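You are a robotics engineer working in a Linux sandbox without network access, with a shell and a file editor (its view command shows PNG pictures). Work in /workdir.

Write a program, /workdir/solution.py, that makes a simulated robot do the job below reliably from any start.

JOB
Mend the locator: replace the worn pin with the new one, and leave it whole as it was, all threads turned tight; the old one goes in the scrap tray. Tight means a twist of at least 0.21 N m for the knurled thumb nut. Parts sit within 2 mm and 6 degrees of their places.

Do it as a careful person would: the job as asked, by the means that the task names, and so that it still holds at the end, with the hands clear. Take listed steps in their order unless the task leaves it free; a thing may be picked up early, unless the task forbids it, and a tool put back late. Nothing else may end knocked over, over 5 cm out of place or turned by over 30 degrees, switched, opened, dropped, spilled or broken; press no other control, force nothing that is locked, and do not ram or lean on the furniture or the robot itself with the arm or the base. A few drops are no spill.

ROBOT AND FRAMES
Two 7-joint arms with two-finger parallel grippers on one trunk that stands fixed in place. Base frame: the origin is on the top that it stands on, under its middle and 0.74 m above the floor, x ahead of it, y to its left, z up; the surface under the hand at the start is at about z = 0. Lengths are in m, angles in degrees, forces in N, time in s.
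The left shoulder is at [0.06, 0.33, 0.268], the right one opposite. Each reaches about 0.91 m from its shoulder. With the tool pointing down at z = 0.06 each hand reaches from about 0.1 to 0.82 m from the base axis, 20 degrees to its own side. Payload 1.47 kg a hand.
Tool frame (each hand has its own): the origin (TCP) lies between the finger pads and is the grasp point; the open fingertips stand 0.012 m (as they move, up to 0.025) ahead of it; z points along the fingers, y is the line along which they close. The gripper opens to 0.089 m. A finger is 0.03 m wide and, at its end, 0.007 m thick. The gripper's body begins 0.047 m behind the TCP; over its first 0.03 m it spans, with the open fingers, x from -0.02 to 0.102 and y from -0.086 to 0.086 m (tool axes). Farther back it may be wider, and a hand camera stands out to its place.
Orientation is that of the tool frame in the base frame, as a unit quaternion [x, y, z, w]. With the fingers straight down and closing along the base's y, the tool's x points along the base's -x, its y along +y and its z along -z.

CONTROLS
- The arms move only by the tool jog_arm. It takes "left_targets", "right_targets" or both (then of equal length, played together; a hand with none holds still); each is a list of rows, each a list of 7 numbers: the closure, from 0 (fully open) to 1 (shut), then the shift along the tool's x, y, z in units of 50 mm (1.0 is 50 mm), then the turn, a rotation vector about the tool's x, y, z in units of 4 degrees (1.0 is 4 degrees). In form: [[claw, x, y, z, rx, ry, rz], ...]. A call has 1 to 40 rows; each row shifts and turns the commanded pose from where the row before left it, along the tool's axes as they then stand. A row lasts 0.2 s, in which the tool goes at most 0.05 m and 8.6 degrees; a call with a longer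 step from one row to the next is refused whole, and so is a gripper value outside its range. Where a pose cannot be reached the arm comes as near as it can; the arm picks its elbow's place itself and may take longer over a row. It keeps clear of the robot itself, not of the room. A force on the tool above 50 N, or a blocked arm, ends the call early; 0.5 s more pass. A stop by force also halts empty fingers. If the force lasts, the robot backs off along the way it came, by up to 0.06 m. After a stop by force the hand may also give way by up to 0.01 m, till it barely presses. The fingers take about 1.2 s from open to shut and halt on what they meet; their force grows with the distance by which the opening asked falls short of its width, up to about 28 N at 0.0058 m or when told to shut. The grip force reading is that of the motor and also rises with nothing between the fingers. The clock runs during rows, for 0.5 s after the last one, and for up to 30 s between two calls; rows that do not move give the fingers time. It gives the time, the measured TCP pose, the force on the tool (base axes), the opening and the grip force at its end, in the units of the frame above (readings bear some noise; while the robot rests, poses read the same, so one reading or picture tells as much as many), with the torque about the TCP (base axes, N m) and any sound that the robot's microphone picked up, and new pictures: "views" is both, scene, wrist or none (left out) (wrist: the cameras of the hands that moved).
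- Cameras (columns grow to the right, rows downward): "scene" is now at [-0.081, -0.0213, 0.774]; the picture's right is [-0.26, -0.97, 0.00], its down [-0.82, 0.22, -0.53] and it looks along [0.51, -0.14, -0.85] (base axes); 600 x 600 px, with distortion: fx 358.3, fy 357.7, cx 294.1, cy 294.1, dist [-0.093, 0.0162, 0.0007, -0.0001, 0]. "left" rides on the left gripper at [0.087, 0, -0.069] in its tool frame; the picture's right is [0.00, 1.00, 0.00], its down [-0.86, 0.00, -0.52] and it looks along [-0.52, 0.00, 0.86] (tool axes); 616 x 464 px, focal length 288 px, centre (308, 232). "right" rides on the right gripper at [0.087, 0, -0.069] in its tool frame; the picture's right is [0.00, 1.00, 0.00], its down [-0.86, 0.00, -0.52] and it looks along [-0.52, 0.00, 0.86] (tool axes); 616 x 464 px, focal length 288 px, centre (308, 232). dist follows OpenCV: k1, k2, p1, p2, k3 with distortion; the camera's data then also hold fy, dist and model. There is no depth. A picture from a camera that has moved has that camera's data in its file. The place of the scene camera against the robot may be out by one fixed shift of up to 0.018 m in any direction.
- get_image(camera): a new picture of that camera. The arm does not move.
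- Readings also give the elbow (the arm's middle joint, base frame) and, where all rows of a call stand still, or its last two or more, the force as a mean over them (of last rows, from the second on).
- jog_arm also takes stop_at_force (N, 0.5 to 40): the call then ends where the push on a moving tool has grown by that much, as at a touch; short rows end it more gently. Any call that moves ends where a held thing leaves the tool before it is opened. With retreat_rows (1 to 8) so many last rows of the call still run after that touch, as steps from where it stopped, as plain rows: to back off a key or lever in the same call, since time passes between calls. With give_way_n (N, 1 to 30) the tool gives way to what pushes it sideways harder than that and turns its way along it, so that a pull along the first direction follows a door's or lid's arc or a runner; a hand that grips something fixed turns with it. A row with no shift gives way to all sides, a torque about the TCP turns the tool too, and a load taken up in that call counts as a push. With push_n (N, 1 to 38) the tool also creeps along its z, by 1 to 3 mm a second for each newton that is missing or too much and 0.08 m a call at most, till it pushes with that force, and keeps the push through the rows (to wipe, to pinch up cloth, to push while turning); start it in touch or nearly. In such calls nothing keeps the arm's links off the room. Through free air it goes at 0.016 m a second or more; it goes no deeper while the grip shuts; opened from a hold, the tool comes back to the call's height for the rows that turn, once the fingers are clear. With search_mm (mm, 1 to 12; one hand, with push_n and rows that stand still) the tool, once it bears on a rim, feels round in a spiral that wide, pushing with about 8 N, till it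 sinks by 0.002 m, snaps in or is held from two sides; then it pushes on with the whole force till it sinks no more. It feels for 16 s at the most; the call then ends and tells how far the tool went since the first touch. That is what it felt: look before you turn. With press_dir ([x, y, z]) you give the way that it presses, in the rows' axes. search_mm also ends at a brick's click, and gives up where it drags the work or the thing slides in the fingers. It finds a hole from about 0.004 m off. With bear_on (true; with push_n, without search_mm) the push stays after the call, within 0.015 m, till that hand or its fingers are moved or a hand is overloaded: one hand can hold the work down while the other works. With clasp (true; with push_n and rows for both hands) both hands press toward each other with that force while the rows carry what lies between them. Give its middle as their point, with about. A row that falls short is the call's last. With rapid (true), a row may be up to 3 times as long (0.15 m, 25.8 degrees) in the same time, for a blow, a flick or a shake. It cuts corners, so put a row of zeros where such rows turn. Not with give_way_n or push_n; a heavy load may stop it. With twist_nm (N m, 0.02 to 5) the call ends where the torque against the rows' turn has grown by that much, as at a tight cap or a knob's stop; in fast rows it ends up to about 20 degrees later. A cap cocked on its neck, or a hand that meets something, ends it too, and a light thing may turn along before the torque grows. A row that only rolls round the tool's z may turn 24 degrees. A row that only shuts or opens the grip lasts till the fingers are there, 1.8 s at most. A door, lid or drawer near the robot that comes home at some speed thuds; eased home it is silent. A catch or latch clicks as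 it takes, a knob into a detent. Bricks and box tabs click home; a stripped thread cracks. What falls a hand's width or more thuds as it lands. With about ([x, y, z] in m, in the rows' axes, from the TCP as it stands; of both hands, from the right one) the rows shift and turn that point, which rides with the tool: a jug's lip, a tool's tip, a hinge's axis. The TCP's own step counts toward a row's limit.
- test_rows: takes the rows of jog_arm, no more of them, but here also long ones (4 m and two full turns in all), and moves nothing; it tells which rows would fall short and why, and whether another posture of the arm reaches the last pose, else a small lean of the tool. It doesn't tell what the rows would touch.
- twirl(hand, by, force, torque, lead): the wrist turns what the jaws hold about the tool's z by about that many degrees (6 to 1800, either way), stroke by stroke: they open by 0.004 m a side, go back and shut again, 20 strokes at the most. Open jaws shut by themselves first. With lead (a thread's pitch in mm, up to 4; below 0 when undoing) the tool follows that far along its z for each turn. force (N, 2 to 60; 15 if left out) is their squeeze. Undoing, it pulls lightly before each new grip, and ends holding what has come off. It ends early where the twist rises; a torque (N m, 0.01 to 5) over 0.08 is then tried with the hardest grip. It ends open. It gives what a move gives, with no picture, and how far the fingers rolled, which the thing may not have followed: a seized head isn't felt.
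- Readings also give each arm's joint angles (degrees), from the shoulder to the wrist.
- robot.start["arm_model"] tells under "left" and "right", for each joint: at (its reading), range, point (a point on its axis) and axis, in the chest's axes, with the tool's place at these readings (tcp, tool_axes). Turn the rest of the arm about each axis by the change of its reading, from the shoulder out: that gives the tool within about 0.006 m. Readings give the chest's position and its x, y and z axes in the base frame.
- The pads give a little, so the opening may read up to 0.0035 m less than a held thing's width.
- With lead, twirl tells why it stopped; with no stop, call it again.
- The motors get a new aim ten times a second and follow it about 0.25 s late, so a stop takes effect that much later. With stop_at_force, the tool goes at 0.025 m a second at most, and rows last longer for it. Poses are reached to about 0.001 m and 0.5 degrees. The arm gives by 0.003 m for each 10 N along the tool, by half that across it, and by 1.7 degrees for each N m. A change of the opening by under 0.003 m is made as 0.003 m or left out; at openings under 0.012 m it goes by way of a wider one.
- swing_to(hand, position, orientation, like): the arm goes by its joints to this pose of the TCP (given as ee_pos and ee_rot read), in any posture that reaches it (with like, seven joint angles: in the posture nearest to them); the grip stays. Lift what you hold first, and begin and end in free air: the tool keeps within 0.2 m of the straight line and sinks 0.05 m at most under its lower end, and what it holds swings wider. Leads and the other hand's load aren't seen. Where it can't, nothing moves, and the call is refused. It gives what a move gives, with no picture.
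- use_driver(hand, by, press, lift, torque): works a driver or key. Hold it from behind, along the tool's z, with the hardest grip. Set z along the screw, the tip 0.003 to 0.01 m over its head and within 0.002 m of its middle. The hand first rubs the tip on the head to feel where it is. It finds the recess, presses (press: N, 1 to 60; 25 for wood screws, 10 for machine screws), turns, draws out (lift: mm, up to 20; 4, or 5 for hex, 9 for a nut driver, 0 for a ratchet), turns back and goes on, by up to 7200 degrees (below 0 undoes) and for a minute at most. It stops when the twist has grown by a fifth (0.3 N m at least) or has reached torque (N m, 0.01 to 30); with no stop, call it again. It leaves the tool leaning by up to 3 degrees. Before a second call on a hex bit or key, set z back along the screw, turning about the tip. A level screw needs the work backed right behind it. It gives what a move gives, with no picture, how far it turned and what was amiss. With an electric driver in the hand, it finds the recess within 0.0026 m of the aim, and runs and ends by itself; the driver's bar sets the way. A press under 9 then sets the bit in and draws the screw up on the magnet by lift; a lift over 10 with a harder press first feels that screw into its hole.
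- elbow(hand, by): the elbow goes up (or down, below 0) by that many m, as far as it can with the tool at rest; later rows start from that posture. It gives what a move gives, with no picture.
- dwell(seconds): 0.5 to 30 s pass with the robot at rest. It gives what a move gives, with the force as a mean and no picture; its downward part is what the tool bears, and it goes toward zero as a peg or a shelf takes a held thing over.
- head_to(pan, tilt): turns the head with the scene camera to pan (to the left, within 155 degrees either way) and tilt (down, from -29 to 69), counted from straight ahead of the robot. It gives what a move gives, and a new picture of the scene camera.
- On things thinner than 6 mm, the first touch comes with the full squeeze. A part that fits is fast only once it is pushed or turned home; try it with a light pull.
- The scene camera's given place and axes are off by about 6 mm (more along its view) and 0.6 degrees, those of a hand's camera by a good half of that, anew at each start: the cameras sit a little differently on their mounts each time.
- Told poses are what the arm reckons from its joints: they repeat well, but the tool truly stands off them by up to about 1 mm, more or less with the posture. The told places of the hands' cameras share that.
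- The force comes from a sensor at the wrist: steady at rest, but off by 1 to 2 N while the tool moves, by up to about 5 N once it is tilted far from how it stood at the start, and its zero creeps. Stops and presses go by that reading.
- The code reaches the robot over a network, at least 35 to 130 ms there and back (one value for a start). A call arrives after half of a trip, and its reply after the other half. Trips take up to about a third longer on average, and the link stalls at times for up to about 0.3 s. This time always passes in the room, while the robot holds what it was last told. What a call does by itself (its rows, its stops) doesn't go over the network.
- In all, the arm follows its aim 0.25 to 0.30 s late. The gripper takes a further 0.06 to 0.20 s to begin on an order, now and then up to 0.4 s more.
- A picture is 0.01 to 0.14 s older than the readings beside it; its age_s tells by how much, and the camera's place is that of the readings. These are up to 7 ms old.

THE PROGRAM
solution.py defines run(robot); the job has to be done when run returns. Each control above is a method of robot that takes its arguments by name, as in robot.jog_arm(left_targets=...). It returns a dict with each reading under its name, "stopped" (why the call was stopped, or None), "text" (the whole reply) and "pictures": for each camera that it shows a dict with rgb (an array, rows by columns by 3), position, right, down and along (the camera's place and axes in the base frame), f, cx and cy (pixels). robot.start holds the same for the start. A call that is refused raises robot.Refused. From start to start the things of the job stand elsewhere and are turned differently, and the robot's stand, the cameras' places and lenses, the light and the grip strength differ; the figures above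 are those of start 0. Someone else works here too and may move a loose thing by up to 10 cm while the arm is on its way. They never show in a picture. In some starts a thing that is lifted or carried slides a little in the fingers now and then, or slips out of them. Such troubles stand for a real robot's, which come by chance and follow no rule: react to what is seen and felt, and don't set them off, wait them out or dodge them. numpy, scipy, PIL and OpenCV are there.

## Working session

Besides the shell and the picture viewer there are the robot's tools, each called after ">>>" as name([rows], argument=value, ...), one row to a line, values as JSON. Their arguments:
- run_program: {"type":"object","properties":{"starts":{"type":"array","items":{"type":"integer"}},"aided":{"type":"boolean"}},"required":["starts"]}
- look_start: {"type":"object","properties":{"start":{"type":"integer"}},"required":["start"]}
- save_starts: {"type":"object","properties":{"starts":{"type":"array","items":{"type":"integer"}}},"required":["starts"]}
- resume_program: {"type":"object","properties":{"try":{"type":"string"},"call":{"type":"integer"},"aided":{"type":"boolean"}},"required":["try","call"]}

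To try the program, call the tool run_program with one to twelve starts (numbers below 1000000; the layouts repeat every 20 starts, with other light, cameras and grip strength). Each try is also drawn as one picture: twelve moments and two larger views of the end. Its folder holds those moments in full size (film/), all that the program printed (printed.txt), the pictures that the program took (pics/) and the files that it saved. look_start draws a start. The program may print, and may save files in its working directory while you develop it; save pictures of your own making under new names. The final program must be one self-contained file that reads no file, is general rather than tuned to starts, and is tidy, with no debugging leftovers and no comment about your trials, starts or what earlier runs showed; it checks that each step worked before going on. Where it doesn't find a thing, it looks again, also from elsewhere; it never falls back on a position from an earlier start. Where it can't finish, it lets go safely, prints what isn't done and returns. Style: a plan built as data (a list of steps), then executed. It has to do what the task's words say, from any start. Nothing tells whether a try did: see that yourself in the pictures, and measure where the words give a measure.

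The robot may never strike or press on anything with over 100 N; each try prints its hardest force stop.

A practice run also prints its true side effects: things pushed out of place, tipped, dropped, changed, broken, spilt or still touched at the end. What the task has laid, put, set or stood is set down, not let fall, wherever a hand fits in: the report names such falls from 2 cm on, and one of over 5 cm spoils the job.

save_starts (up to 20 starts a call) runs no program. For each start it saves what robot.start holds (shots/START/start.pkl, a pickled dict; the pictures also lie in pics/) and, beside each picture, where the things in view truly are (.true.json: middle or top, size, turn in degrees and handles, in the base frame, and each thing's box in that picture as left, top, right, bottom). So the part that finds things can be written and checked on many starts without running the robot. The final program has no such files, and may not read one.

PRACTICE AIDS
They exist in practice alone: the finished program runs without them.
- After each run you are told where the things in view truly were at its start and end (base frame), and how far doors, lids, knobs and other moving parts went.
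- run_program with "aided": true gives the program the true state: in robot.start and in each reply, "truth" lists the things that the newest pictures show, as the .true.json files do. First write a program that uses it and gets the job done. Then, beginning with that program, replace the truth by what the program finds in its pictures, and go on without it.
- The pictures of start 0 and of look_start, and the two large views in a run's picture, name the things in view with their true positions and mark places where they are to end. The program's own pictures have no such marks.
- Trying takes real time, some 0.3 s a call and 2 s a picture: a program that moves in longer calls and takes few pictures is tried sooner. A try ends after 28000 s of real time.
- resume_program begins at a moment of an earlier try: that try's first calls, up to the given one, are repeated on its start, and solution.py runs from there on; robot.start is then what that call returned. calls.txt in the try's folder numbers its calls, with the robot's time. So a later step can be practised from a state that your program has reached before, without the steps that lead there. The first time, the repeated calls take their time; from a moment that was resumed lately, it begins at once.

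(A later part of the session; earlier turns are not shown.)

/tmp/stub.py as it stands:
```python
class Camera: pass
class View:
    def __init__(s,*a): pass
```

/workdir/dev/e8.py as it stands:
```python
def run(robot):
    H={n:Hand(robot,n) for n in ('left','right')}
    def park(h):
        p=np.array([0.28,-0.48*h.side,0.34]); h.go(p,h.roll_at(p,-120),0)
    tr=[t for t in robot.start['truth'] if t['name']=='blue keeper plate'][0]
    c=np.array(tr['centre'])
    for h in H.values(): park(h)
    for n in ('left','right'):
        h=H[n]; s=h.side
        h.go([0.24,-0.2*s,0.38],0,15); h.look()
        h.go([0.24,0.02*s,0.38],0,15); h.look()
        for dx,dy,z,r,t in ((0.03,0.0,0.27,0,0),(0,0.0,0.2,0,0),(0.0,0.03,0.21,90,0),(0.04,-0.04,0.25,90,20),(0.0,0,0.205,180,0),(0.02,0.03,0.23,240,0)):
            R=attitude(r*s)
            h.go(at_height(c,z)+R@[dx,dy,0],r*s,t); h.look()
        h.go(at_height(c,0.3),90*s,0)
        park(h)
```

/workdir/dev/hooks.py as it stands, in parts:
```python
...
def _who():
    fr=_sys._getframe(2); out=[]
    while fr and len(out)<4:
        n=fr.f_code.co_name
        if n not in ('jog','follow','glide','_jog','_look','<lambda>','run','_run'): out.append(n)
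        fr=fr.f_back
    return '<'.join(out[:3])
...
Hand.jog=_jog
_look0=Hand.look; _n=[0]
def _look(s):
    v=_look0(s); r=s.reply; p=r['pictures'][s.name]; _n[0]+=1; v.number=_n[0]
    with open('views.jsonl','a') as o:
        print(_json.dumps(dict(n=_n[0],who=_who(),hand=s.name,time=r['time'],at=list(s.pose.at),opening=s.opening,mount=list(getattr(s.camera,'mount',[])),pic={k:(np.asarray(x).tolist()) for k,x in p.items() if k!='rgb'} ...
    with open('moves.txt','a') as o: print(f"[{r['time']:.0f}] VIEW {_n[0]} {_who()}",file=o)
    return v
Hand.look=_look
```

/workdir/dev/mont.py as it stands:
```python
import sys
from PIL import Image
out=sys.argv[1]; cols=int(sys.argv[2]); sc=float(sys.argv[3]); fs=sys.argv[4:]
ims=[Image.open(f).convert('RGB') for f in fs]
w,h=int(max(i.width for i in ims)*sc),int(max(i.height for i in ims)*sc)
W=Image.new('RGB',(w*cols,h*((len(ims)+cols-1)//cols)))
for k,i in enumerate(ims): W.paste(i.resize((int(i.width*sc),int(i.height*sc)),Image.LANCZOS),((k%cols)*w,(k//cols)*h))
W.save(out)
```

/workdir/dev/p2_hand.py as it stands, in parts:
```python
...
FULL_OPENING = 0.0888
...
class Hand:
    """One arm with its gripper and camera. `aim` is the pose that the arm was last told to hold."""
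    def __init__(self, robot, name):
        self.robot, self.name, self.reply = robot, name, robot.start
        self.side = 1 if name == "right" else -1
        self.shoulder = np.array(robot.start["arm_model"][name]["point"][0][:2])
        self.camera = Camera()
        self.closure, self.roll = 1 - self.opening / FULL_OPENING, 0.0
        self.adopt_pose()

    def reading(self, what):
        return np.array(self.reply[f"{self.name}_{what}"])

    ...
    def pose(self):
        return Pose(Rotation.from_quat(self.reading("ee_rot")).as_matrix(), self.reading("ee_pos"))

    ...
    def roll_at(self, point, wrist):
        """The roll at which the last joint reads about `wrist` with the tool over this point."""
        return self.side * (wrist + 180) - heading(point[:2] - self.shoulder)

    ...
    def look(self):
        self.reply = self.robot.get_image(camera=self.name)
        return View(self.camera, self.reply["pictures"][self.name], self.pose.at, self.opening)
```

```bash
cd /workdir && python - <<'E'
import re
s=open('dev/p2_hand.py').read()
s=s.replace('''self.closure, self.roll = 1 - self.opening / FULL_OPENING, 0.0''','''self.closure, self.roll = max(0.0, 1 - self.opening / FULL_OPENING), 0.0''')
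s=s.replace('''        self.reply = self.robot.get_image(camera=self.name)
        return View(self.camera, self.reply["pictures"][self.name], self.pose.at, self.opening)''','''        picture = self.robot.get_image(camera=self.name)["pictures"][self.name]
        return View(self.camera, picture, self.pose.at, self.opening)''')
open('dev/p2_hand.py','w').write(s)
s=open('dev/hooks.py').read()
i=s.index('_look0=Hand.look')
s=s[:i]+'''_n=[0]
def _look(s):
    r=s.robot.get_image(camera=s.name); p=r['pictures'][s.name]; _n[0]+=1
    v=View(s.camera,p,s.pose.at,s.opening); v.number=_n[0]
    cv2.imwrite(f'v{_n[0]:03d}.png',np.ascontiguousarray(p['rgb'][...,::-1]))
    with open('views.jsonl','a') as o:
        print(_json.dumps(dict(n=_n[0],who=_who(),hand=s.name,time=s.reply.get('time'),at=list(s.pose.at),opening=s.opening,mount=list(getattr(s.camera,'mount',[])),pic={k:(np.asarray(x).tolist()) for k,x in p.items() if k!='rgb'},truth=r.get('truth'))),file=o)
    with open('moves.txt','a') as o: print(f"[{s.reply.get('time',0):.0f}] VIEW {_n[0]} {_who()}",file=o)
    return v
Hand.look=_look
'''
open('dev/hooks.py','w').write(s)
E
cat dev/p0_head.py /tmp/stub.py dev/p2_hand.py dev/hooks.py dev/e8.py > solution.py; rm -rf runs/009*; python -c "import solution"
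```

```text
(no output)
```

>>> run_program(starts=[1], aided=true)

```text
start 1: the program ran to its end; ended at 65 s after 38 calls; force stops 0; side effects: none; picture: runs/010_start1/film.png
truly, at the start (base frame, m): new pin middle [0.39, 0.25, 0.053], turned -90.0 degrees; blue keeper plate middle [0.335, 0.05, 0.11], turned -90.0 degrees; black rest block middle [0.335, 0.05, 0.127], turned -90.0 degrees; knurled thumb nut middle [0.335, 0.092, 0.141], turned -90.0 degrees; knurled thumb nut middle [0.335, 0.008, 0.141], turned -90.0 degrees; worn pin middle [0.335, 0.05, 0.124], turned -90.0 degrees; loc scrap top [0.434, -0.244, 0.004], turned -74.0 degrees; leaflet middle [0.582, 0.127, 0.133], turned -91.0 degrees; scrap tray middle [0.434, -0.244, 0.018], turned -74.0 degrees
truly, at the end (base frame, m): new pin middle [0.39, 0.25, 0.053], turned -90.0 degrees; blue keeper plate middle [0.335, 0.05, 0.11], turned -90.0 degrees; black rest block middle [0.335, 0.05, 0.127], turned -90.0 degrees; knurled thumb nut middle [0.335, 0.092, 0.141], turned -90.0 degrees; knurled thumb nut middle [0.335, 0.008, 0.141], turned -90.0 degrees; worn pin middle [0.335, 0.05, 0.124], turned -90.0 degrees; loc scrap top [0.434, -0.244, 0.004], turned -74.0 degrees; scrap tray middle [0.434, -0.244, 0.018], turned -74.0 degrees
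```

```bash
cd /workdir && ls runs/010_start1 runs/010_start1/pics | head -70; cat runs/010_start1/moves.txt | cut -c1-170; python dev/mont.py /tmp/m.png 4 0.75 runs/010_start1/v0*.png
```

```text
runs/010_start1:
calls.txt
film
film.png
moves.txt
pics
printed.txt
solution.py
v001.png
v002.png
v003.png
v004.png
v005.png
v006.png
v007.png
v008.png
v009.png
v010.png
v011.png
v012.png
v013.png
v014.png
v015.png
v016.png
views.jsonl

runs/010_start1/pics:
000_left.json
000_left.png
000_right.json
000_right.png
000_scene.json
000_scene.png
005_left.json
005_left.png
008_left.json
008_left.png
010_left.json
010_left.png
012_left.json
012_left.png
015_left.json
015_left.png
017_left.json
017_left.png
020_left.json
020_left.png
022_left.json
022_left.png
028_right.json
028_right.png
030_right.json
030_right.png
032_right.json
032_right.png
035_right.json
035_right.png
037_right.json
037_right.png
039_right.json
039_right.png
042_right.json
042_right.png
044_right.json
044_right.png
[4] go<park<<module> l (279.8 480.1 340.0) r265.5 t0.2 F(-0.2 -0.2 -0.4) Tz0.01 w88.7 q(13 -50 -28 132 -21 94 -93)  
[7] go<park<<module> r (280.2 -480.2 339.8) r94.1 t0.0 F(0.0 0.1 -0.2) Tz0.01 w88.7 q(4 -47 -24 133 -17 92 -99)  
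[11] go<<module><_run_code l (239.8 200.1 380.4) r0.1 t15.1 F(0.1 0.1 -0.3) Tz0.01 w88.7 q(55 -39 -17 123 -0 106 -138)  
[11] VIEW 1 <module><_run_code<_run_module_as_main
[13] go<<module><_run_code l (239.2 -20.0 380.1) r0.0 t15.1 F(-0.2 0.0 -0.1) Tz0.00 w88.7 q(62 -9 -6 101 12 96 -124)  
[13] VIEW 2 <module><_run_code<_run_module_as_main
[15] go<<module><_run_code l (304.9 50.1 270.2) r0.0 t0.0 F(-0.1 0.2 -0.1) Tz0.01 w88.7 q(57 -20 -7 130 -2 70 -129)  
[15] VIEW 3 <module><_run_code<_run_module_as_main
[16] go<<module><_run_code l (335.2 50.4 200.2) r0.0 t0.1 F(-0.4 0.1 -0.1) Tz0.00 w88.7 q(55 -13 -9 135 -2 58 -132)  
[16] VIEW 4 <module><_run_code<_run_module_as_main
[20] go<<module><_run_code l (304.7 50.5 210.0) r-89.8 t-0.1 F(-0.1 -0.2 -0.2) Tz0.00 w88.7 q(48 -18 1 138 0 60 -42)  
[20] VIEW 5 <module><_run_code<_run_module_as_main
[21] go<<module><_run_code l (375.9 10.3 251.1) r-89.9 t20.0 F(-0.8 -0.1 -0.7) Tz0.05 w88.7 q(48 -14 -9 132 17 50 -60)  
[21] VIEW 6 <module><_run_code<_run_module_as_main
[25] go<<module><_run_code l (335.0 50.1 206.1) r179.8 t0.0 F(-0.4 -0.3 0.0) Tz0.01 w88.7 q(32 -14 12 135 3 59 43)  
[25] VIEW 7 <module><_run_code<_run_module_as_main
[27] go<<module><_run_code l (371.0 52.2 231.2) r120.0 t-0.1 F(0.0 -0.5 -0.1) Tz0.00 w88.7 q(24 -10 17 127 4 63 99)  
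[27] VIEW 8 <module><_run_code<_run_module_as_main
[32] go<<module><_run_code l (334.5 50.0 301.1) r-89.7 t0.2 F(-0.5 -0.4 -0.3) Tz0.01 w88.7 q(43 -17 2 122 1 74 -45)  
[36] go<park<<module> l (280.2 480.8 341.8) r265.9 t0.2 F(-0.6 -0.2 -0.1) Tz0.00 w88.7 q(25 -56 -33 131 -27 99 -86)  
[39] go<<module><_run_code r (240.0 -199.7 380.3) r0.0 t15.1 F(0.3 -0.3 0.0) Tz0.00 w88.7 q(44 -38 -10 123 3 107 -143)  
[39] VIEW 9 <module><_run_code<_run_module_as_main
[42] go<<module><_run_code r (239.8 20.1 379.9) r-0.1 t15.1 F(0.2 -0.4 0.2) Tz0.00 w88.7 q(51 -9 3 101 13 97 -125)  
[42] VIEW 10 <module><_run_code<_run_module_as_main
[43] go<<module><_run_code r (304.6 49.8 269.8) r-0.1 t0.1 F(0.1 0.0 -0.1) Tz0.02 w88.7 q(51 -5 6 115 0 70 -123)  
[43] VIEW 11 <module><_run_code<_run_module_as_main
[44] go<<module><_run_code r (335.0 49.5 200.7) r-0.1 t0.1 F(0.2 -0.3 0.1) Tz0.01 w88.7 q(49 2 5 120 -0 59 -126)  
[44] VIEW 12 <module><_run_code<_run_module_as_main
[48] go<<module><_run_code r (365.0 49.8 210.8) r89.8 t0.0 F(-0.3 0.1 0.1) Tz0.01 w88.7 q(48 4 3 115 -0 61 -39)  
[48] VIEW 13 <module><_run_code<_run_module_as_main
[49] go<<module><_run_code r (294.8 89.3 250.6) r90.1 t20.0 F(0.4 0.0 0.2) Tz0.04 w88.7 q(51 -10 6 130 17 45 -44)  
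[49] VIEW 14 <module><_run_code<_run_module_as_main
[53] go<<module><_run_code r (334.3 49.0 206.0) r180.0 t0.0 F(0.2 -0.3 0.3) Tz0.01 w88.7 q(40 1 14 120 -0 60 54)  
[53] VIEW 15 <module><_run_code<_run_module_as_main
[56] go<<module><_run_code r (318.9 16.7 230.7) r240.2 t-0.1 F(0.2 -0.1 0.3) Tz0.02 w88.7 q(38 -7 15 124 2 63 112)  
[56] VIEW 16 <module><_run_code<_run_module_as_main
[61] go<<module><_run_code r (334.4 49.4 300.8) r89.8 t0.2 F(0.1 -0.1 -0.1) Tz0.01 w88.7 q(42 -2 12 108 1 75 -36)  
[65] go<park<<module> r (280.6 -480.9 341.6) r94.2 t0.1 F(0.1 0.0 0.1) Tz0.02 w88.7 q(26 -56 -34 131 -28 99 -85)  
```

View /tmp/m.png

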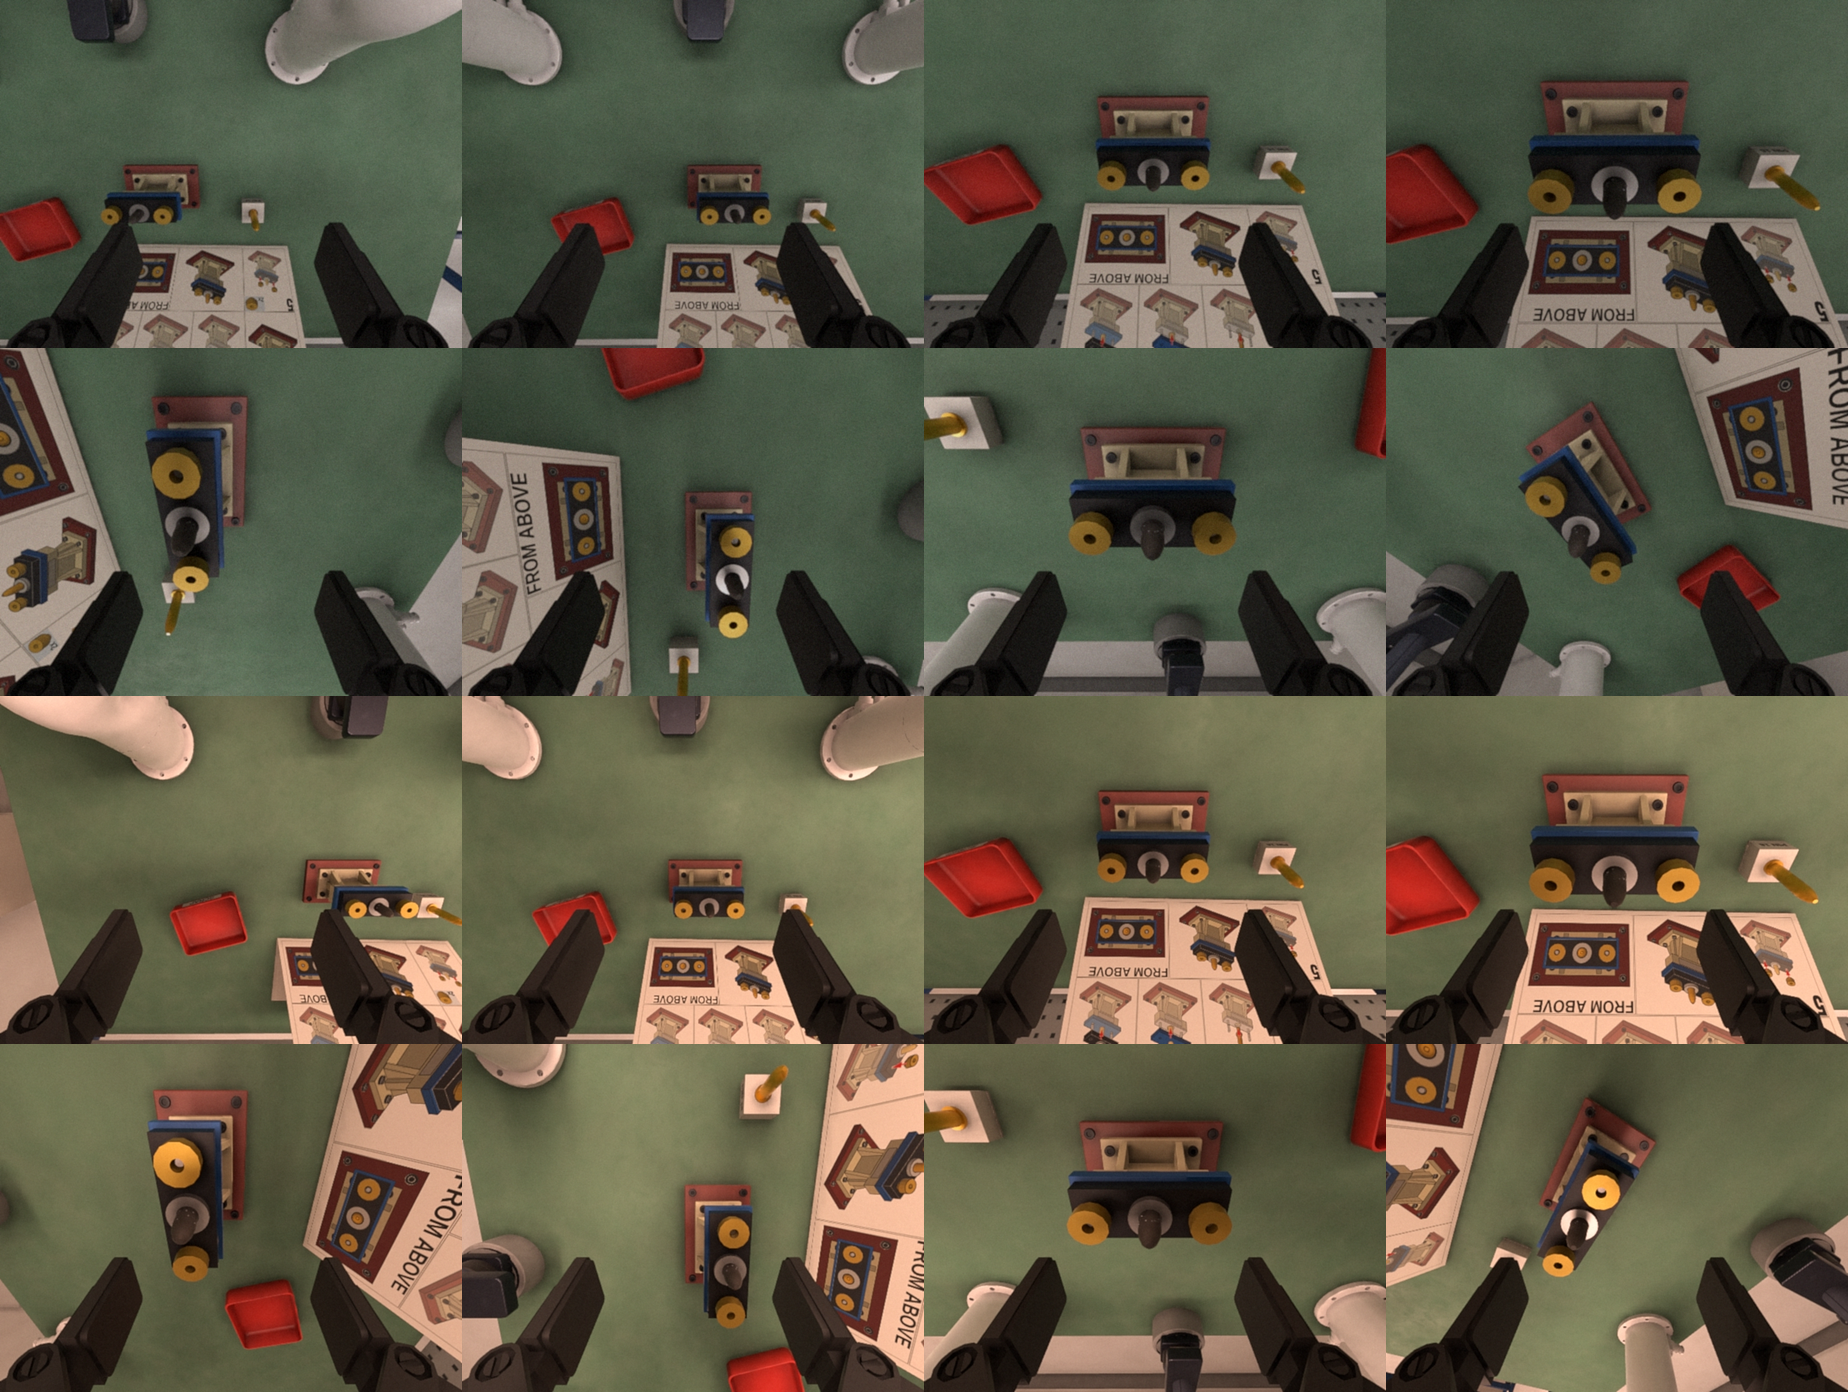

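>>> run_program(starts=[2,3,4,25,26,27,48,49], aided=true)

```text
start 2: the program crashed; ended at 13 s after 5 calls; force stops 0; side effects: none; picture: runs/011_start2/film.png
truly, at the start (base frame, m): new pin middle [0.34, 0.35, 0.053], turned -90.0 degrees; blue keeper plate middle [0.285, 0.15, 0.11], turned -90.0 degrees; black rest block middle [0.285, 0.15, 0.127], turned -90.0 degrees; knurled thumb nut middle [0.285, 0.192, 0.141], turned -90.0 degrees; knurled thumb nut middle [0.285, 0.108, 0.141], turned -90.0 degrees; worn pin middle [0.285, 0.15, 0.124], turned -90.0 degrees; loc scrap top [0.266, -0.116, 0.004], turned -120.0 degrees; leaflet middle [0.608, 0.158, 0.133], turned -95.0 degrees; scrap tray middle [0.266, -0.116, 0.018], turned -120.0 degrees
truly, at the end (base frame, m): new pin middle [0.34, 0.35, 0.053], turned -90.0 degrees; blue keeper plate middle [0.285, 0.15, 0.11], turned -90.0 degrees; black rest block middle [0.285, 0.15, 0.127], turned -90.0 degrees; knurled thumb nut middle [0.285, 0.192, 0.141], turned -90.0 degrees; knurled thumb nut middle [0.285, 0.108, 0.141], turned -90.0 degrees; worn pin middle [0.285, 0.15, 0.124], turned -90.0 degrees; loc scrap top [0.266, -0.116, 0.004], turned -120.0 degrees; scrap tray middle [0.266, -0.116, 0.018], turned -120.0 degrees
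Traceback (most recent call last):
  File "solution.py", line 252, in run
    h.go([0.24,0.02*s,0.38],0,15); h.look()
    ~~~~^^^^^^^^^^^^^^^^^^^^^^^^^
  File "solution.py", line 158, in go
    self.glide([(point, self.roll if roll is None else roll, self.tilt if tilt is None else tilt)], step)
    ~~~~~~~~~~^^^^^^^^^^^^^^^^^^^^^^^^^^^^^^^^^^^^^^^^^^^^^^^^^^^^^^^^^^^^^^^^^^^^^^^^^^^^^^^^^^^^^^^^^^^
  File "solution.py", line 166, in glide
    raise Trouble(f"the {self.name} arm fell short of its aim")
<run_path>.Trouble: the left arm fell short of its aim

start 3: the program ran to its end; ended at 65 s after 38 calls; force stops 0; side effects: none; picture: runs/011_start3/film.png
truly, at the start (base frame, m): new pin middle [0.29, 0.35, 0.053], turned -90.0 degrees; blue keeper plate middle [0.235, 0.15, 0.11], turned -90.0 degrees; black rest block middle [0.235, 0.15, 0.127], turned -90.0 degrees; knurled thumb nut middle [0.235, 0.192, 0.141], turned -90.0 degrees; knurled thumb nut middle [0.235, 0.108, 0.141], turned -90.0 degrees; worn pin middle [0.235, 0.15, 0.124], turned -90.0 degrees; loc scrap top [0.284, -0.124, 0.004], turned -112.0 degrees; leaflet middle [0.538, 0.198, 0.133], turned -103.0 degrees; scrap tray middle [0.284, -0.124, 0.018], turned -112.0 degrees
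truly, at the end (base frame, m): new pin middle [0.29, 0.35, 0.053], turned -90.0 degrees; blue keeper plate middle [0.235, 0.15, 0.11], turned -90.0 degrees; black rest block middle [0.235, 0.15, 0.127], turned -90.0 degrees; knurled thumb nut middle [0.235, 0.192, 0.141], turned -90.0 degrees; knurled thumb nut middle [0.235, 0.108, 0.141], turned -90.0 degrees; worn pin middle [0.235, 0.15, 0.124], turned -90.0 degrees; loc scrap top [0.284, -0.124, 0.004], turned -112.0 degrees

start 4: the program ran to its end; ended at 62 s after 38 calls; force stops 0; side effects: none; picture: runs/011_start4/film.png
truly, at the start (base frame, m): new pin middle [0.34, 0.2, 0.053], turned -90.0 degrees; blue keeper plate middle [0.285, 0.0, 0.11], turned -90.0 degrees; black rest block middle [0.285, 0.0, 0.127], turned -90.0 degrees; knurled thumb nut middle [0.285, 0.042, 0.141], turned -90.0 degrees; knurled thumb nut middle [0.285, -0.042, 0.141], turned -90.0 degrees; worn pin middle [0.285, 0.0, 0.124], turned -90.0 degrees; loc scrap top [0.444, -0.267, 0.004], turned -112.0 degrees; leaflet middle [0.499, 0.129, 0.133], turned -80.0 degrees; scrap tray middle [0.444, -0.267, 0.018], turned -112.0 degrees
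truly, at the end (base frame, m): new pin middle [0.34, 0.2, 0.053], turned -90.0 degrees; blue keeper plate middle [0.285, 0.0, 0.11], turned -90.0 degrees; black rest block middle [0.285, 0.0, 0.127], turned -90.0 degrees; knurled thumb nut middle [0.285, 0.042, 0.141], turned -90.0 degrees; knurled thumb nut middle [0.285, -0.042, 0.141], turned -90.0 degrees; worn pin middle [0.285, 0.0, 0.124], turned -90.0 degrees; loc scrap top [0.444, -0.267, 0.004], turned -112.0 degrees; scrap tray middle [0.444, -0.267, 0.018], turned -112.0 degrees

start 25: the program ran to its end; ended at 67 s after 38 calls; force stops 0; side effects: none; picture: runs/011_start25/film.png
truly, at the start (base frame, m): new pin middle [0.39, 0.3, 0.053], turned -90.0 degrees; blue keeper plate middle [0.335, 0.1, 0.11], turned -90.0 degrees; black rest block middle [0.335, 0.1, 0.127], turned -90.0 degrees; knurled thumb nut middle [0.335, 0.142, 0.141], turned -90.0 degrees; knurled thumb nut middle [0.335, 0.058, 0.141], turned -90.0 degrees; worn pin middle [0.335, 0.1, 0.124], turned -90.0 degrees; loc scrap top [0.527, -0.144, 0.004], turned -113.0 degrees; leaflet middle [0.548, 0.211, 0.133], turned -95.0 degrees; scrap tray middle [0.527, -0.144, 0.018], turned -113.0 degrees
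truly, at the end (base frame, m): new pin middle [0.39, 0.3, 0.053], turned -90.0 degrees; blue keeper plate middle [0.335, 0.1, 0.11], turned -90.0 degrees; black rest block middle [0.335, 0.1, 0.127], turned -90.0 degrees; knurled thumb nut middle [0.335, 0.142, 0.141], turned -90.0 degrees; knurled thumb nut middle [0.335, 0.058, 0.141], turned -90.0 degrees; worn pin middle [0.335, 0.1, 0.124], turned -90.0 degrees; loc scrap top [0.527, -0.144, 0.004], turned -113.0 degrees

start 26: the program crashed; ended at 14 s after 5 calls; force stops 0; side effects: none; picture: runs/011_start26/film.png
truly, at the start (base frame, m): new pin middle [0.29, 0.35, 0.053], turned -90.0 degrees; blue keeper plate middle [0.235, 0.15, 0.11], turned -90.0 degrees; black rest block middle [0.235, 0.15, 0.127], turned -90.0 degrees; knurled thumb nut middle [0.235, 0.192, 0.141], turned -90.0 degrees; knurled thumb nut middle [0.235, 0.108, 0.141], turned -90.0 degrees; worn pin middle [0.235, 0.15, 0.124], turned -90.0 degrees; loc scrap top [0.253, -0.157, 0.004], turned -116.0 degrees; leaflet middle [0.512, 0.19, 0.133], turned -87.0 degrees; scrap tray middle [0.253, -0.157, 0.018], turned -116.0 degrees
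truly, at the end (base frame, m): new pin middle [0.29, 0.35, 0.053], turned -90.0 degrees; blue keeper plate middle [0.235, 0.15, 0.11], turned -90.0 degrees; black rest block middle [0.235, 0.15, 0.127], turned -90.0 degrees; knurled thumb nut middle [0.235, 0.192, 0.141], turned -90.0 degrees; knurled thumb nut middle [0.235, 0.108, 0.141], turned -90.0 degrees; worn pin middle [0.235, 0.15, 0.124], turned -90.0 degrees; loc scrap top [0.253, -0.157, 0.004], turned -116.0 degrees; scrap tray middle [0.253, -0.157, 0.018], turned -116.0 degrees; leaflet middle [0.512, 0.19, 0.133], turned -87.0 degrees
Traceback (most recent call last):
  File "solution.py", line 252, in run
    h.go([0.24,0.02*s,0.38],0,15); h.look()
    ~~~~^^^^^^^^^^^^^^^^^^^^^^^^^
  File "solution.py", line 158, in go
    self.glide([(point, self.roll if roll is None else roll, self.tilt if tilt is None else tilt)], step)
    ~~~~~~~~~~^^^^^^^^^^^^^^^^^^^^^^^^^^^^^^^^^^^^^^^^^^^^^^^^^^^^^^^^^^^^^^^^^^^^^^^^^^^^^^^^^^^^^^^^^^^
  File "solution.py", line 166, in glide
    raise Trouble(f"the {self.name} arm fell short of its aim")
<run_path>.Trouble: the left arm fell short of its aim

start 27: the program ran to its end; ended at 62 s after 38 calls; force stops 0; side effects: none; picture: runs/011_start27/film.png
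truly, at the start (base frame, m): new pin middle [0.34, 0.15, 0.053], turned -90.0 degrees; blue keeper plate middle [0.285, -0.05, 0.11], turned -90.0 degrees; black rest block middle [0.285, -0.05, 0.127], turned -90.0 degrees; knurled thumb nut middle [0.285, -0.008, 0.141], turned -90.0 degrees; knurled thumb nut middle [0.285, -0.092, 0.141], turned -90.0 degrees; worn pin middle [0.285, -0.05, 0.124], turned -90.0 degrees; loc scrap top [0.293, -0.265, 0.004], turned -99.0 degrees; scrap tray middle [0.293, -0.265, 0.018], turned -99.0 degrees; leaflet middle [0.623, 0.033, 0.133], turned -88.0 degrees
truly, at the end (base frame, m): new pin middle [0.34, 0.15, 0.053], turned -90.0 degrees; blue keeper plate middle [0.285, -0.05, 0.11], turned -90.0 degrees; black rest block middle [0.285, -0.05, 0.127], turned -90.0 degrees; knurled thumb nut middle [0.285, -0.008, 0.141], turned -90.0 degrees; knurled thumb nut middle [0.285, -0.092, 0.141], turned -90.0 degrees; worn pin middle [0.285, -0.05, 0.124], turned -90.0 degrees; loc scrap top [0.293, -0.265, 0.004], turned -99.0 degrees; scrap tray middle [0.293, -0.265, 0.018], turned -99.0 degrees

start 48: the program ran to its end; ended at 67 s after 38 calls; force stops 0; side effects: none; picture: runs/011_start48/film.png
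truly, at the start (base frame, m): new pin middle [0.29, 0.15, 0.053], turned -90.0 degrees; blue keeper plate middle [0.235, -0.05, 0.11], turned -90.0 degrees; black rest block middle [0.235, -0.05, 0.127], turned -90.0 degrees; knurled thumb nut middle [0.235, -0.008, 0.141], turned -90.0 degrees; knurled thumb nut middle [0.235, -0.092, 0.141], turned -90.0 degrees; worn pin middle [0.235, -0.05, 0.124], turned -90.0 degrees; loc scrap top [0.325, -0.33, 0.004], turned -76.0 degrees; scrap tray middle [0.325, -0.33, 0.018], turned -76.0 degrees; leaflet middle [0.547, -0.151, 0.133], turned -98.0 degrees
truly, at the end (base frame, m): new pin middle [0.29, 0.15, 0.053], turned -90.0 degrees; blue keeper plate middle [0.235, -0.05, 0.11], turned -90.0 degrees; black rest block middle [0.235, -0.05, 0.127], turned -90.0 degrees; knurled thumb nut middle [0.235, -0.008, 0.141], turned -90.0 degrees; knurled thumb nut middle [0.235, -0.092, 0.141], turned -90.0 degrees; worn pin middle [0.235, -0.05, 0.124], turned -90.0 degrees; loc scrap top [0.325, -0.33, 0.004], turned -76.0 degrees; scrap tray middle [0.325, -0.33, 0.018], turned -76.0 degrees

start 49: the program ran to its end; ended at 64 s after 38 calls; force stops 0; side effects: none; picture: runs/011_start49/film.png
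truly, at the start (base frame, m): new pin middle [0.39, 0.3, 0.053], turned -90.0 degrees; blue keeper plate middle [0.335, 0.1, 0.11], turned -90.0 degrees; black rest block middle [0.335, 0.1, 0.127], turned -90.0 degrees; knurled thumb nut middle [0.335, 0.142, 0.141], turned -90.0 degrees; knurled thumb nut middle [0.335, 0.058, 0.141], turned -90.0 degrees; worn pin middle [0.335, 0.1, 0.124], turned -90.0 degrees; loc scrap top [0.322, -0.096, 0.004], turned -116.0 degrees; leaflet middle [0.574, 0.178, 0.133], turned -85.0 degrees; scrap tray middle [0.322, -0.096, 0.018], turned -116.0 degrees
truly, at the end (base frame, m): new pin middle [0.39, 0.3, 0.053], turned -90.0 degrees; blue keeper plate middle [0.335, 0.1, 0.11], turned -90.0 degrees; black rest block middle [0.335, 0.1, 0.127], turned -90.0 degrees; knurled thumb nut middle [0.335, 0.142, 0.141], turned -90.0 degrees; knurled thumb nut middle [0.335, 0.058, 0.141], turned -90.0 degrees; worn pin middle [0.335, 0.1, 0.124], turned -90.0 degrees; loc scrap top [0.322, -0.096, 0.004], turned -116.0 degrees
```

```bash
cd /workdir && cut -c1-170 runs/011_start2/moves.txt; cat runs/011_start2/calls.txt | cut -c1-200; python - <<'E'
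import pickle
for s in (2,0,6):
    d=pickle.load(open(f'shots/{s}/start.pkl','rb'))
    print(s,d['left_ee_pos'],d['left_joint angles'],d['right_ee_pos'],d['right_joint angles'])
print(d['arm_model']['left'])
print(d.keys())
E
```

```text
[3] go<park<<module> l (279.8 479.7 340.4) r265.5 t0.0 F(0.3 -0.1 0.1) Tz0.00 w88.8 q(-134 -82 36 127 44 124 176)  
[7] go<park<<module> r (279.6 -480.6 339.9) r94.5 t0.0 F(-0.3 0.3 -0.1) Tz0.00 w88.8 q(-9 -44 -16 133 -11 89 -106)  
[10] go<<module><_run_code l (240.1 199.6 380.5) r0.1 t15.1 F(0.3 -0.1 0.3) Tz0.00 w88.8 q(-87 -82 32 114 32 146 124)  
[10] VIEW 1 <module><_run_code<_run_module_as_main
[13] go<<module><_run_code l (239.9 -7.2 380.2) r0.0 t15.1 F(0.0 -0.1 0.0) Tz0.00 w88.8 q(-76 -80 38 93 69 155 176)  
1 3.4 s jog_arm
2 7.0 s jog_arm
3 10.3 s jog_arm
4 10.4 s get_image
5 12.8 s jog_arm
2 [0.3509, 0.4172, 0.3337] [-48.5, -37.8, 22.2, 129.9, 13.5, 86.0, 148.3] [0.4629, 0.0071, 0.3276] [27.5, 9.5, 13.9, 89.4, -2.3, 81.4, -138.4]
0 [0.3823, 0.0854, 0.3332] [39.9, -14.5, -2.3, 114.7, -0.6, 79.7, -142.3] [0.3355, -0.2016, 0.4223] [67.0, -35.4, -25.6, 112.0, -14.7, 100.2, -137.0]
6 [0.3518, 0.4741, 0.4253] [-44.7, -27.0, 12.6, 109.2, 5.7, 97.2, 147.2] [0.3879, 0.0553, 0.3497] [42.3, 5.7, 7.8, 90.2, -0.8, 84.1, -129.8]
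{'at': [-44.75, -26.98, 12.58, 109.17, 5.7, 97.21, 147.2], 'range': [[-175.0, 175.0], [-116.0, 118.0], [-175.0, 175.0], [-3.0, 181.0], [-175.0, 175.0], [-95.0, 178.0], [-175.0, 175.0]], 'point': [[0.06, 0.33, 0.0], [0.06, 0.33, 0.0], [-0.0344, 0.2364, 0.2611], [0.0061, 0.2604, 0.2844], [0.2878, 0.4327, 0.4039], [0.2878, 0.4327, 0.4039], [0.3517, 0.4739, 0.3069]], 'axis': [[0.0, 0.0, -1.0], [-0.704, 0.7102, 0.0], [0.3222, 0.3194, -0.8911], [-0.5493, 0.8298, 0.0988], [-0.8341, -0.5372, -0.1256], [-0.5415, 0.8407, 0.0003], [0.0, -0.0003, 1.0]], 'slides': [False, False, False, False, False, False, False], 'tcp': [0.3517, 0.4739, 0.1571], 'tool_axes': [[-1.0, 0.0002, 0.0], [0.0002, 1.0, 0.0003], [0.0, 0.0003, -1.0]]}
dict_keys(['stopped', 'text', 'time', 'left_ee_pos', 'left_ee_rot', 'left_force', 'left_torque', 'left_grip_width', 'left_grip_force', 'left_joint angles', 'left_elbow', 'right_ee_pos', 'right_ee_rot', 'right_force', 'right_torque', 'right_grip_width', 'right_grip_force', 'right_joint angles', 'right_elbow', 'chest position', 'chest axes', 'pictures', 'arm_model'])
```

View /workdir/runs/011_start2/film.png

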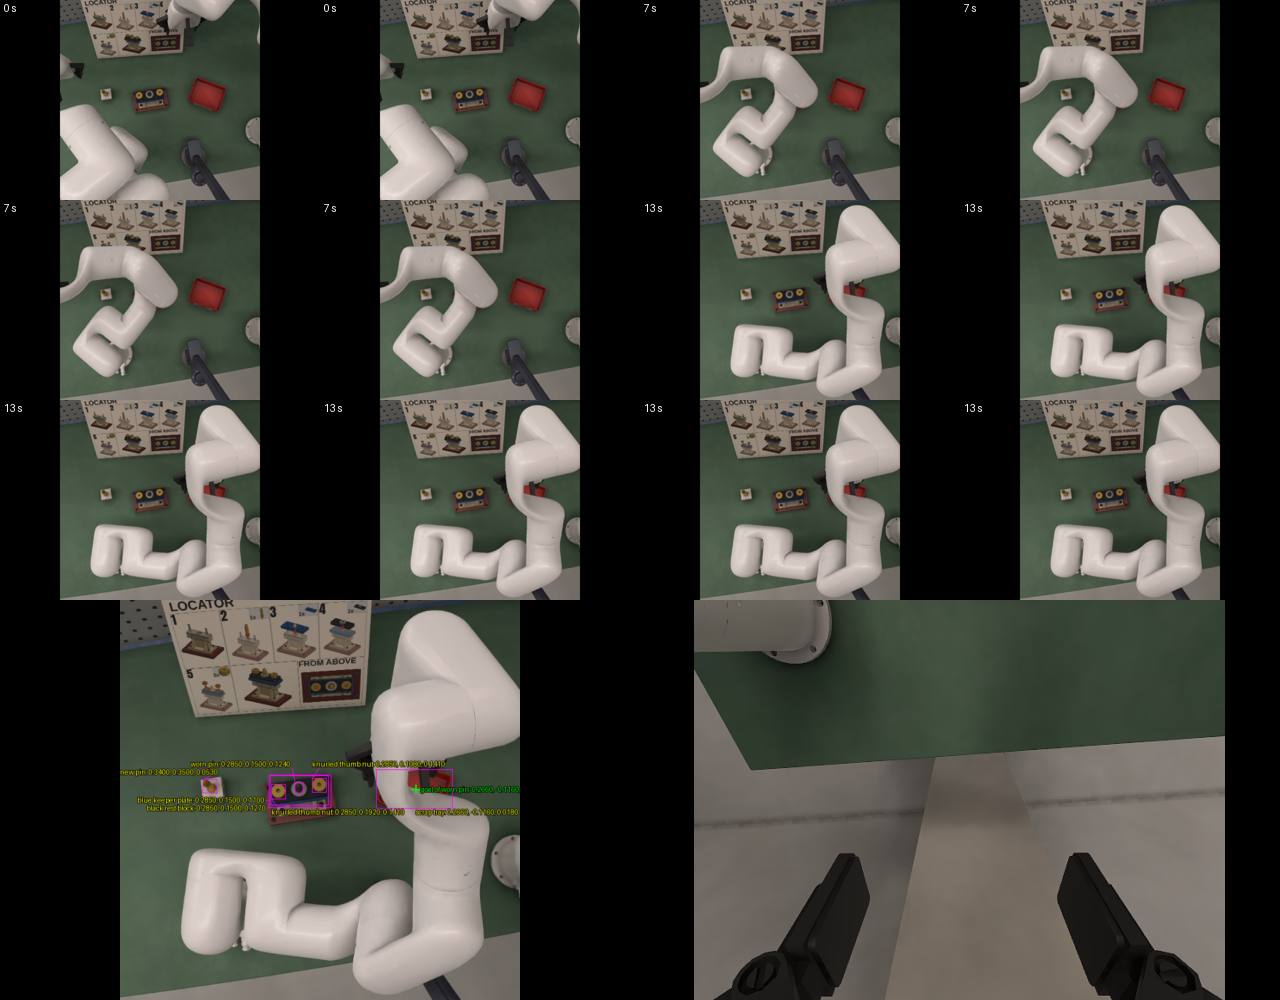

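```bash
cd /workdir && python - <<'E'
s=open('dev/p2_hand.py').read()
s=s.replace('''        self.closure, self.roll = max(0.0, 1 - self.opening / FULL_OPENING), 0.0
''','''        self.closure = max(0.0, 1 - self.opening / FULL_OPENING)
        self.roll = self.roll_at(self.pose.at, self.reading("joint angles")[6])
''')
open('dev/p2_hand.py','w').write(s)
E
python - <<'E'
import json,numpy as np
np.set_printoptions(precision=2,suppress=True,linewidth=200)
for run in ('010_start1','011_start48'):
  for l in open(f'/workdir/runs/{run}/views.jsonl'):
    v=json.loads(l); p=v['pic']
    A=np.column_stack([p['right'],p['down'],p['along']])
    a=np.radians(31.15)
    M=np.column_stack([[0,1,0],[-np.cos(a),0,-np.sin(a)],[-np.sin(a),0,np.cos(a)]])
    T=A@M.T
    print(v['n'],v['hand'],(np.array(p['position'])-v['at']-T@[0.0867,0,-0.069])*1000,end=' | ')
  print()
print(p, v['truth'][0])
E
```

```text
1 left [ 0.82 -1.76  0.11] | 2 left [ 0.79 -1.28  0.28] | 3 left [ 0.3  -1.34  0.23] | 4 left [ 0.34 -1.87  0.37] | 5 left [ 0.73 -1.5   0.43] | 6 left [ 0.62 -1.44 -0.01] | 7 left [ 0.5  -1.71 -0.03] | 8 left [ 0.39 -1.57  0.27] | 9 right [ 0.11 -0.26  0.14] | 10 right [-0.14 -0.31 -0.1 ] | 11 right [-0.11 -0.31  0.4 ] | 12 right [-0.18 -0.29 -0.18] | 13 right [ 0.25 -0.25 -0.03] | 14 right [ 0.15 -0.34  0.21] | 15 right [-0.17 -0.1  -0.16] | 16 right [-0.09  0.12  0.02] | 
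1 left [-0.21 -1.69 -0.17] | 2 left [ 0.09 -1.35  0.22] | 3 left [-0.51 -1.57 -0.25] | 4 left [ 0.03 -1.06  0.4 ] | 5 left [-0.06 -1.56 -0.35] | 6 left [-0.24 -1.61 -0.08] | 7 left [-0.32 -1.63  0.4 ] | 8 left [-0.01 -1.63  0.42] | 9 right [-0.47 -0.09  0.11] | 10 right [ 0.04 -0.26  0.23] | 11 right [-0.63 -0.32 -0.09] | 12 right [-0.61 -0.01  0.12] | 13 right [-0.36 -0.08  0.13] | 14 right [-0.23 -0.58  0.33] | 15 right [-0.39 -0.21  0.02] | 16 right [-0.37  0.11  0.34] | 
{'position': [0.2623, -0.1578, 0.2993], 'right': [-0.8636, -0.5041, -0.0015], 'down': [-0.4317, 0.738, 0.5186], 'along': [-0.2603, 0.4484, -0.855], 'f': 287.9, 'cx': 308.0, 'cy': 232.0, 'age_s': 0.046} {'name': 'new pin', 'centre': [0.29, 0.15, 0.053], 'size': [0.022, 0.022, 0.09], 'yaw': -90.0, 'tilt': 0, 'foot_top_z': [0.008, 0.098]}
```

```bash
cd /workdir && cat > /tmp/col.py <<'E'
import json,glob,numpy as np,cv2
import matplotlib; matplotlib.use('Agg'); import matplotlib.pyplot as plt
runs=sorted(glob.glob('runs/01[01]_*'))
fig,ax=plt.subplots(4,4,figsize=(20,16)); k=0
for run in runs:
    vs=[json.loads(l) for l in open(run+'/views.jsonl')]
    if len(vs)<16: continue
    for h in (0,8):
        if k>=16: break
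        im=cv2.imread(f'{run}/v{h+1:03d}.png')[...,::-1].astype(np.float32)
        g=cv2.GaussianBlur(im,(0,0),1.0)+6
        a=np.log(g[...,0]/g[...,1]); b=np.log(g[...,2]/g[...,1])
        m=np.median(g[60:200,150:450].reshape(-1,3),0)
        A=[];B=[];C=[]
        for n in (3,4,5,6,7,8):
            im=cv2.imread(f'{run}/v{h+n:03d}.png')[...,::-1].astype(np.float32)
            g=cv2.GaussianBlur(im,(0,0),1.0)[::2,::2].reshape(-1,3)+6
            A.append(np.log(g[:,0]/g[:,1]*m[1]/m[0]));B.append(np.log(g[:,2]/g[:,1]*m[1]/m[2]));C.append(g-6)
        A=np.concatenate(A);B=np.concatenate(B);C=np.concatenate(C)
        x=ax.flat[k];k+=1
        x.scatter(A[::3],B[::3],c=np.clip(C[::3]/255*1.2,0,1),s=1); x.set_xlim(-1,2);x.set_ylim(-1.5,1.3);x.set_title(f'{run[5:]} {m-6}');x.grid()
plt.tight_layout();plt.savefig('/tmp/m.png',dpi=80)
E
python /tmp/col.py
```

```text
Traceback (most recent call last):
  File "/tmp/col.py", line 2, in <module>
    import matplotlib; matplotlib.use('Agg'); import matplotlib.pyplot as plt
    ^^^^^^^^^^^^^^^^^
ModuleNotFoundError: No module named 'matplotlib'
```

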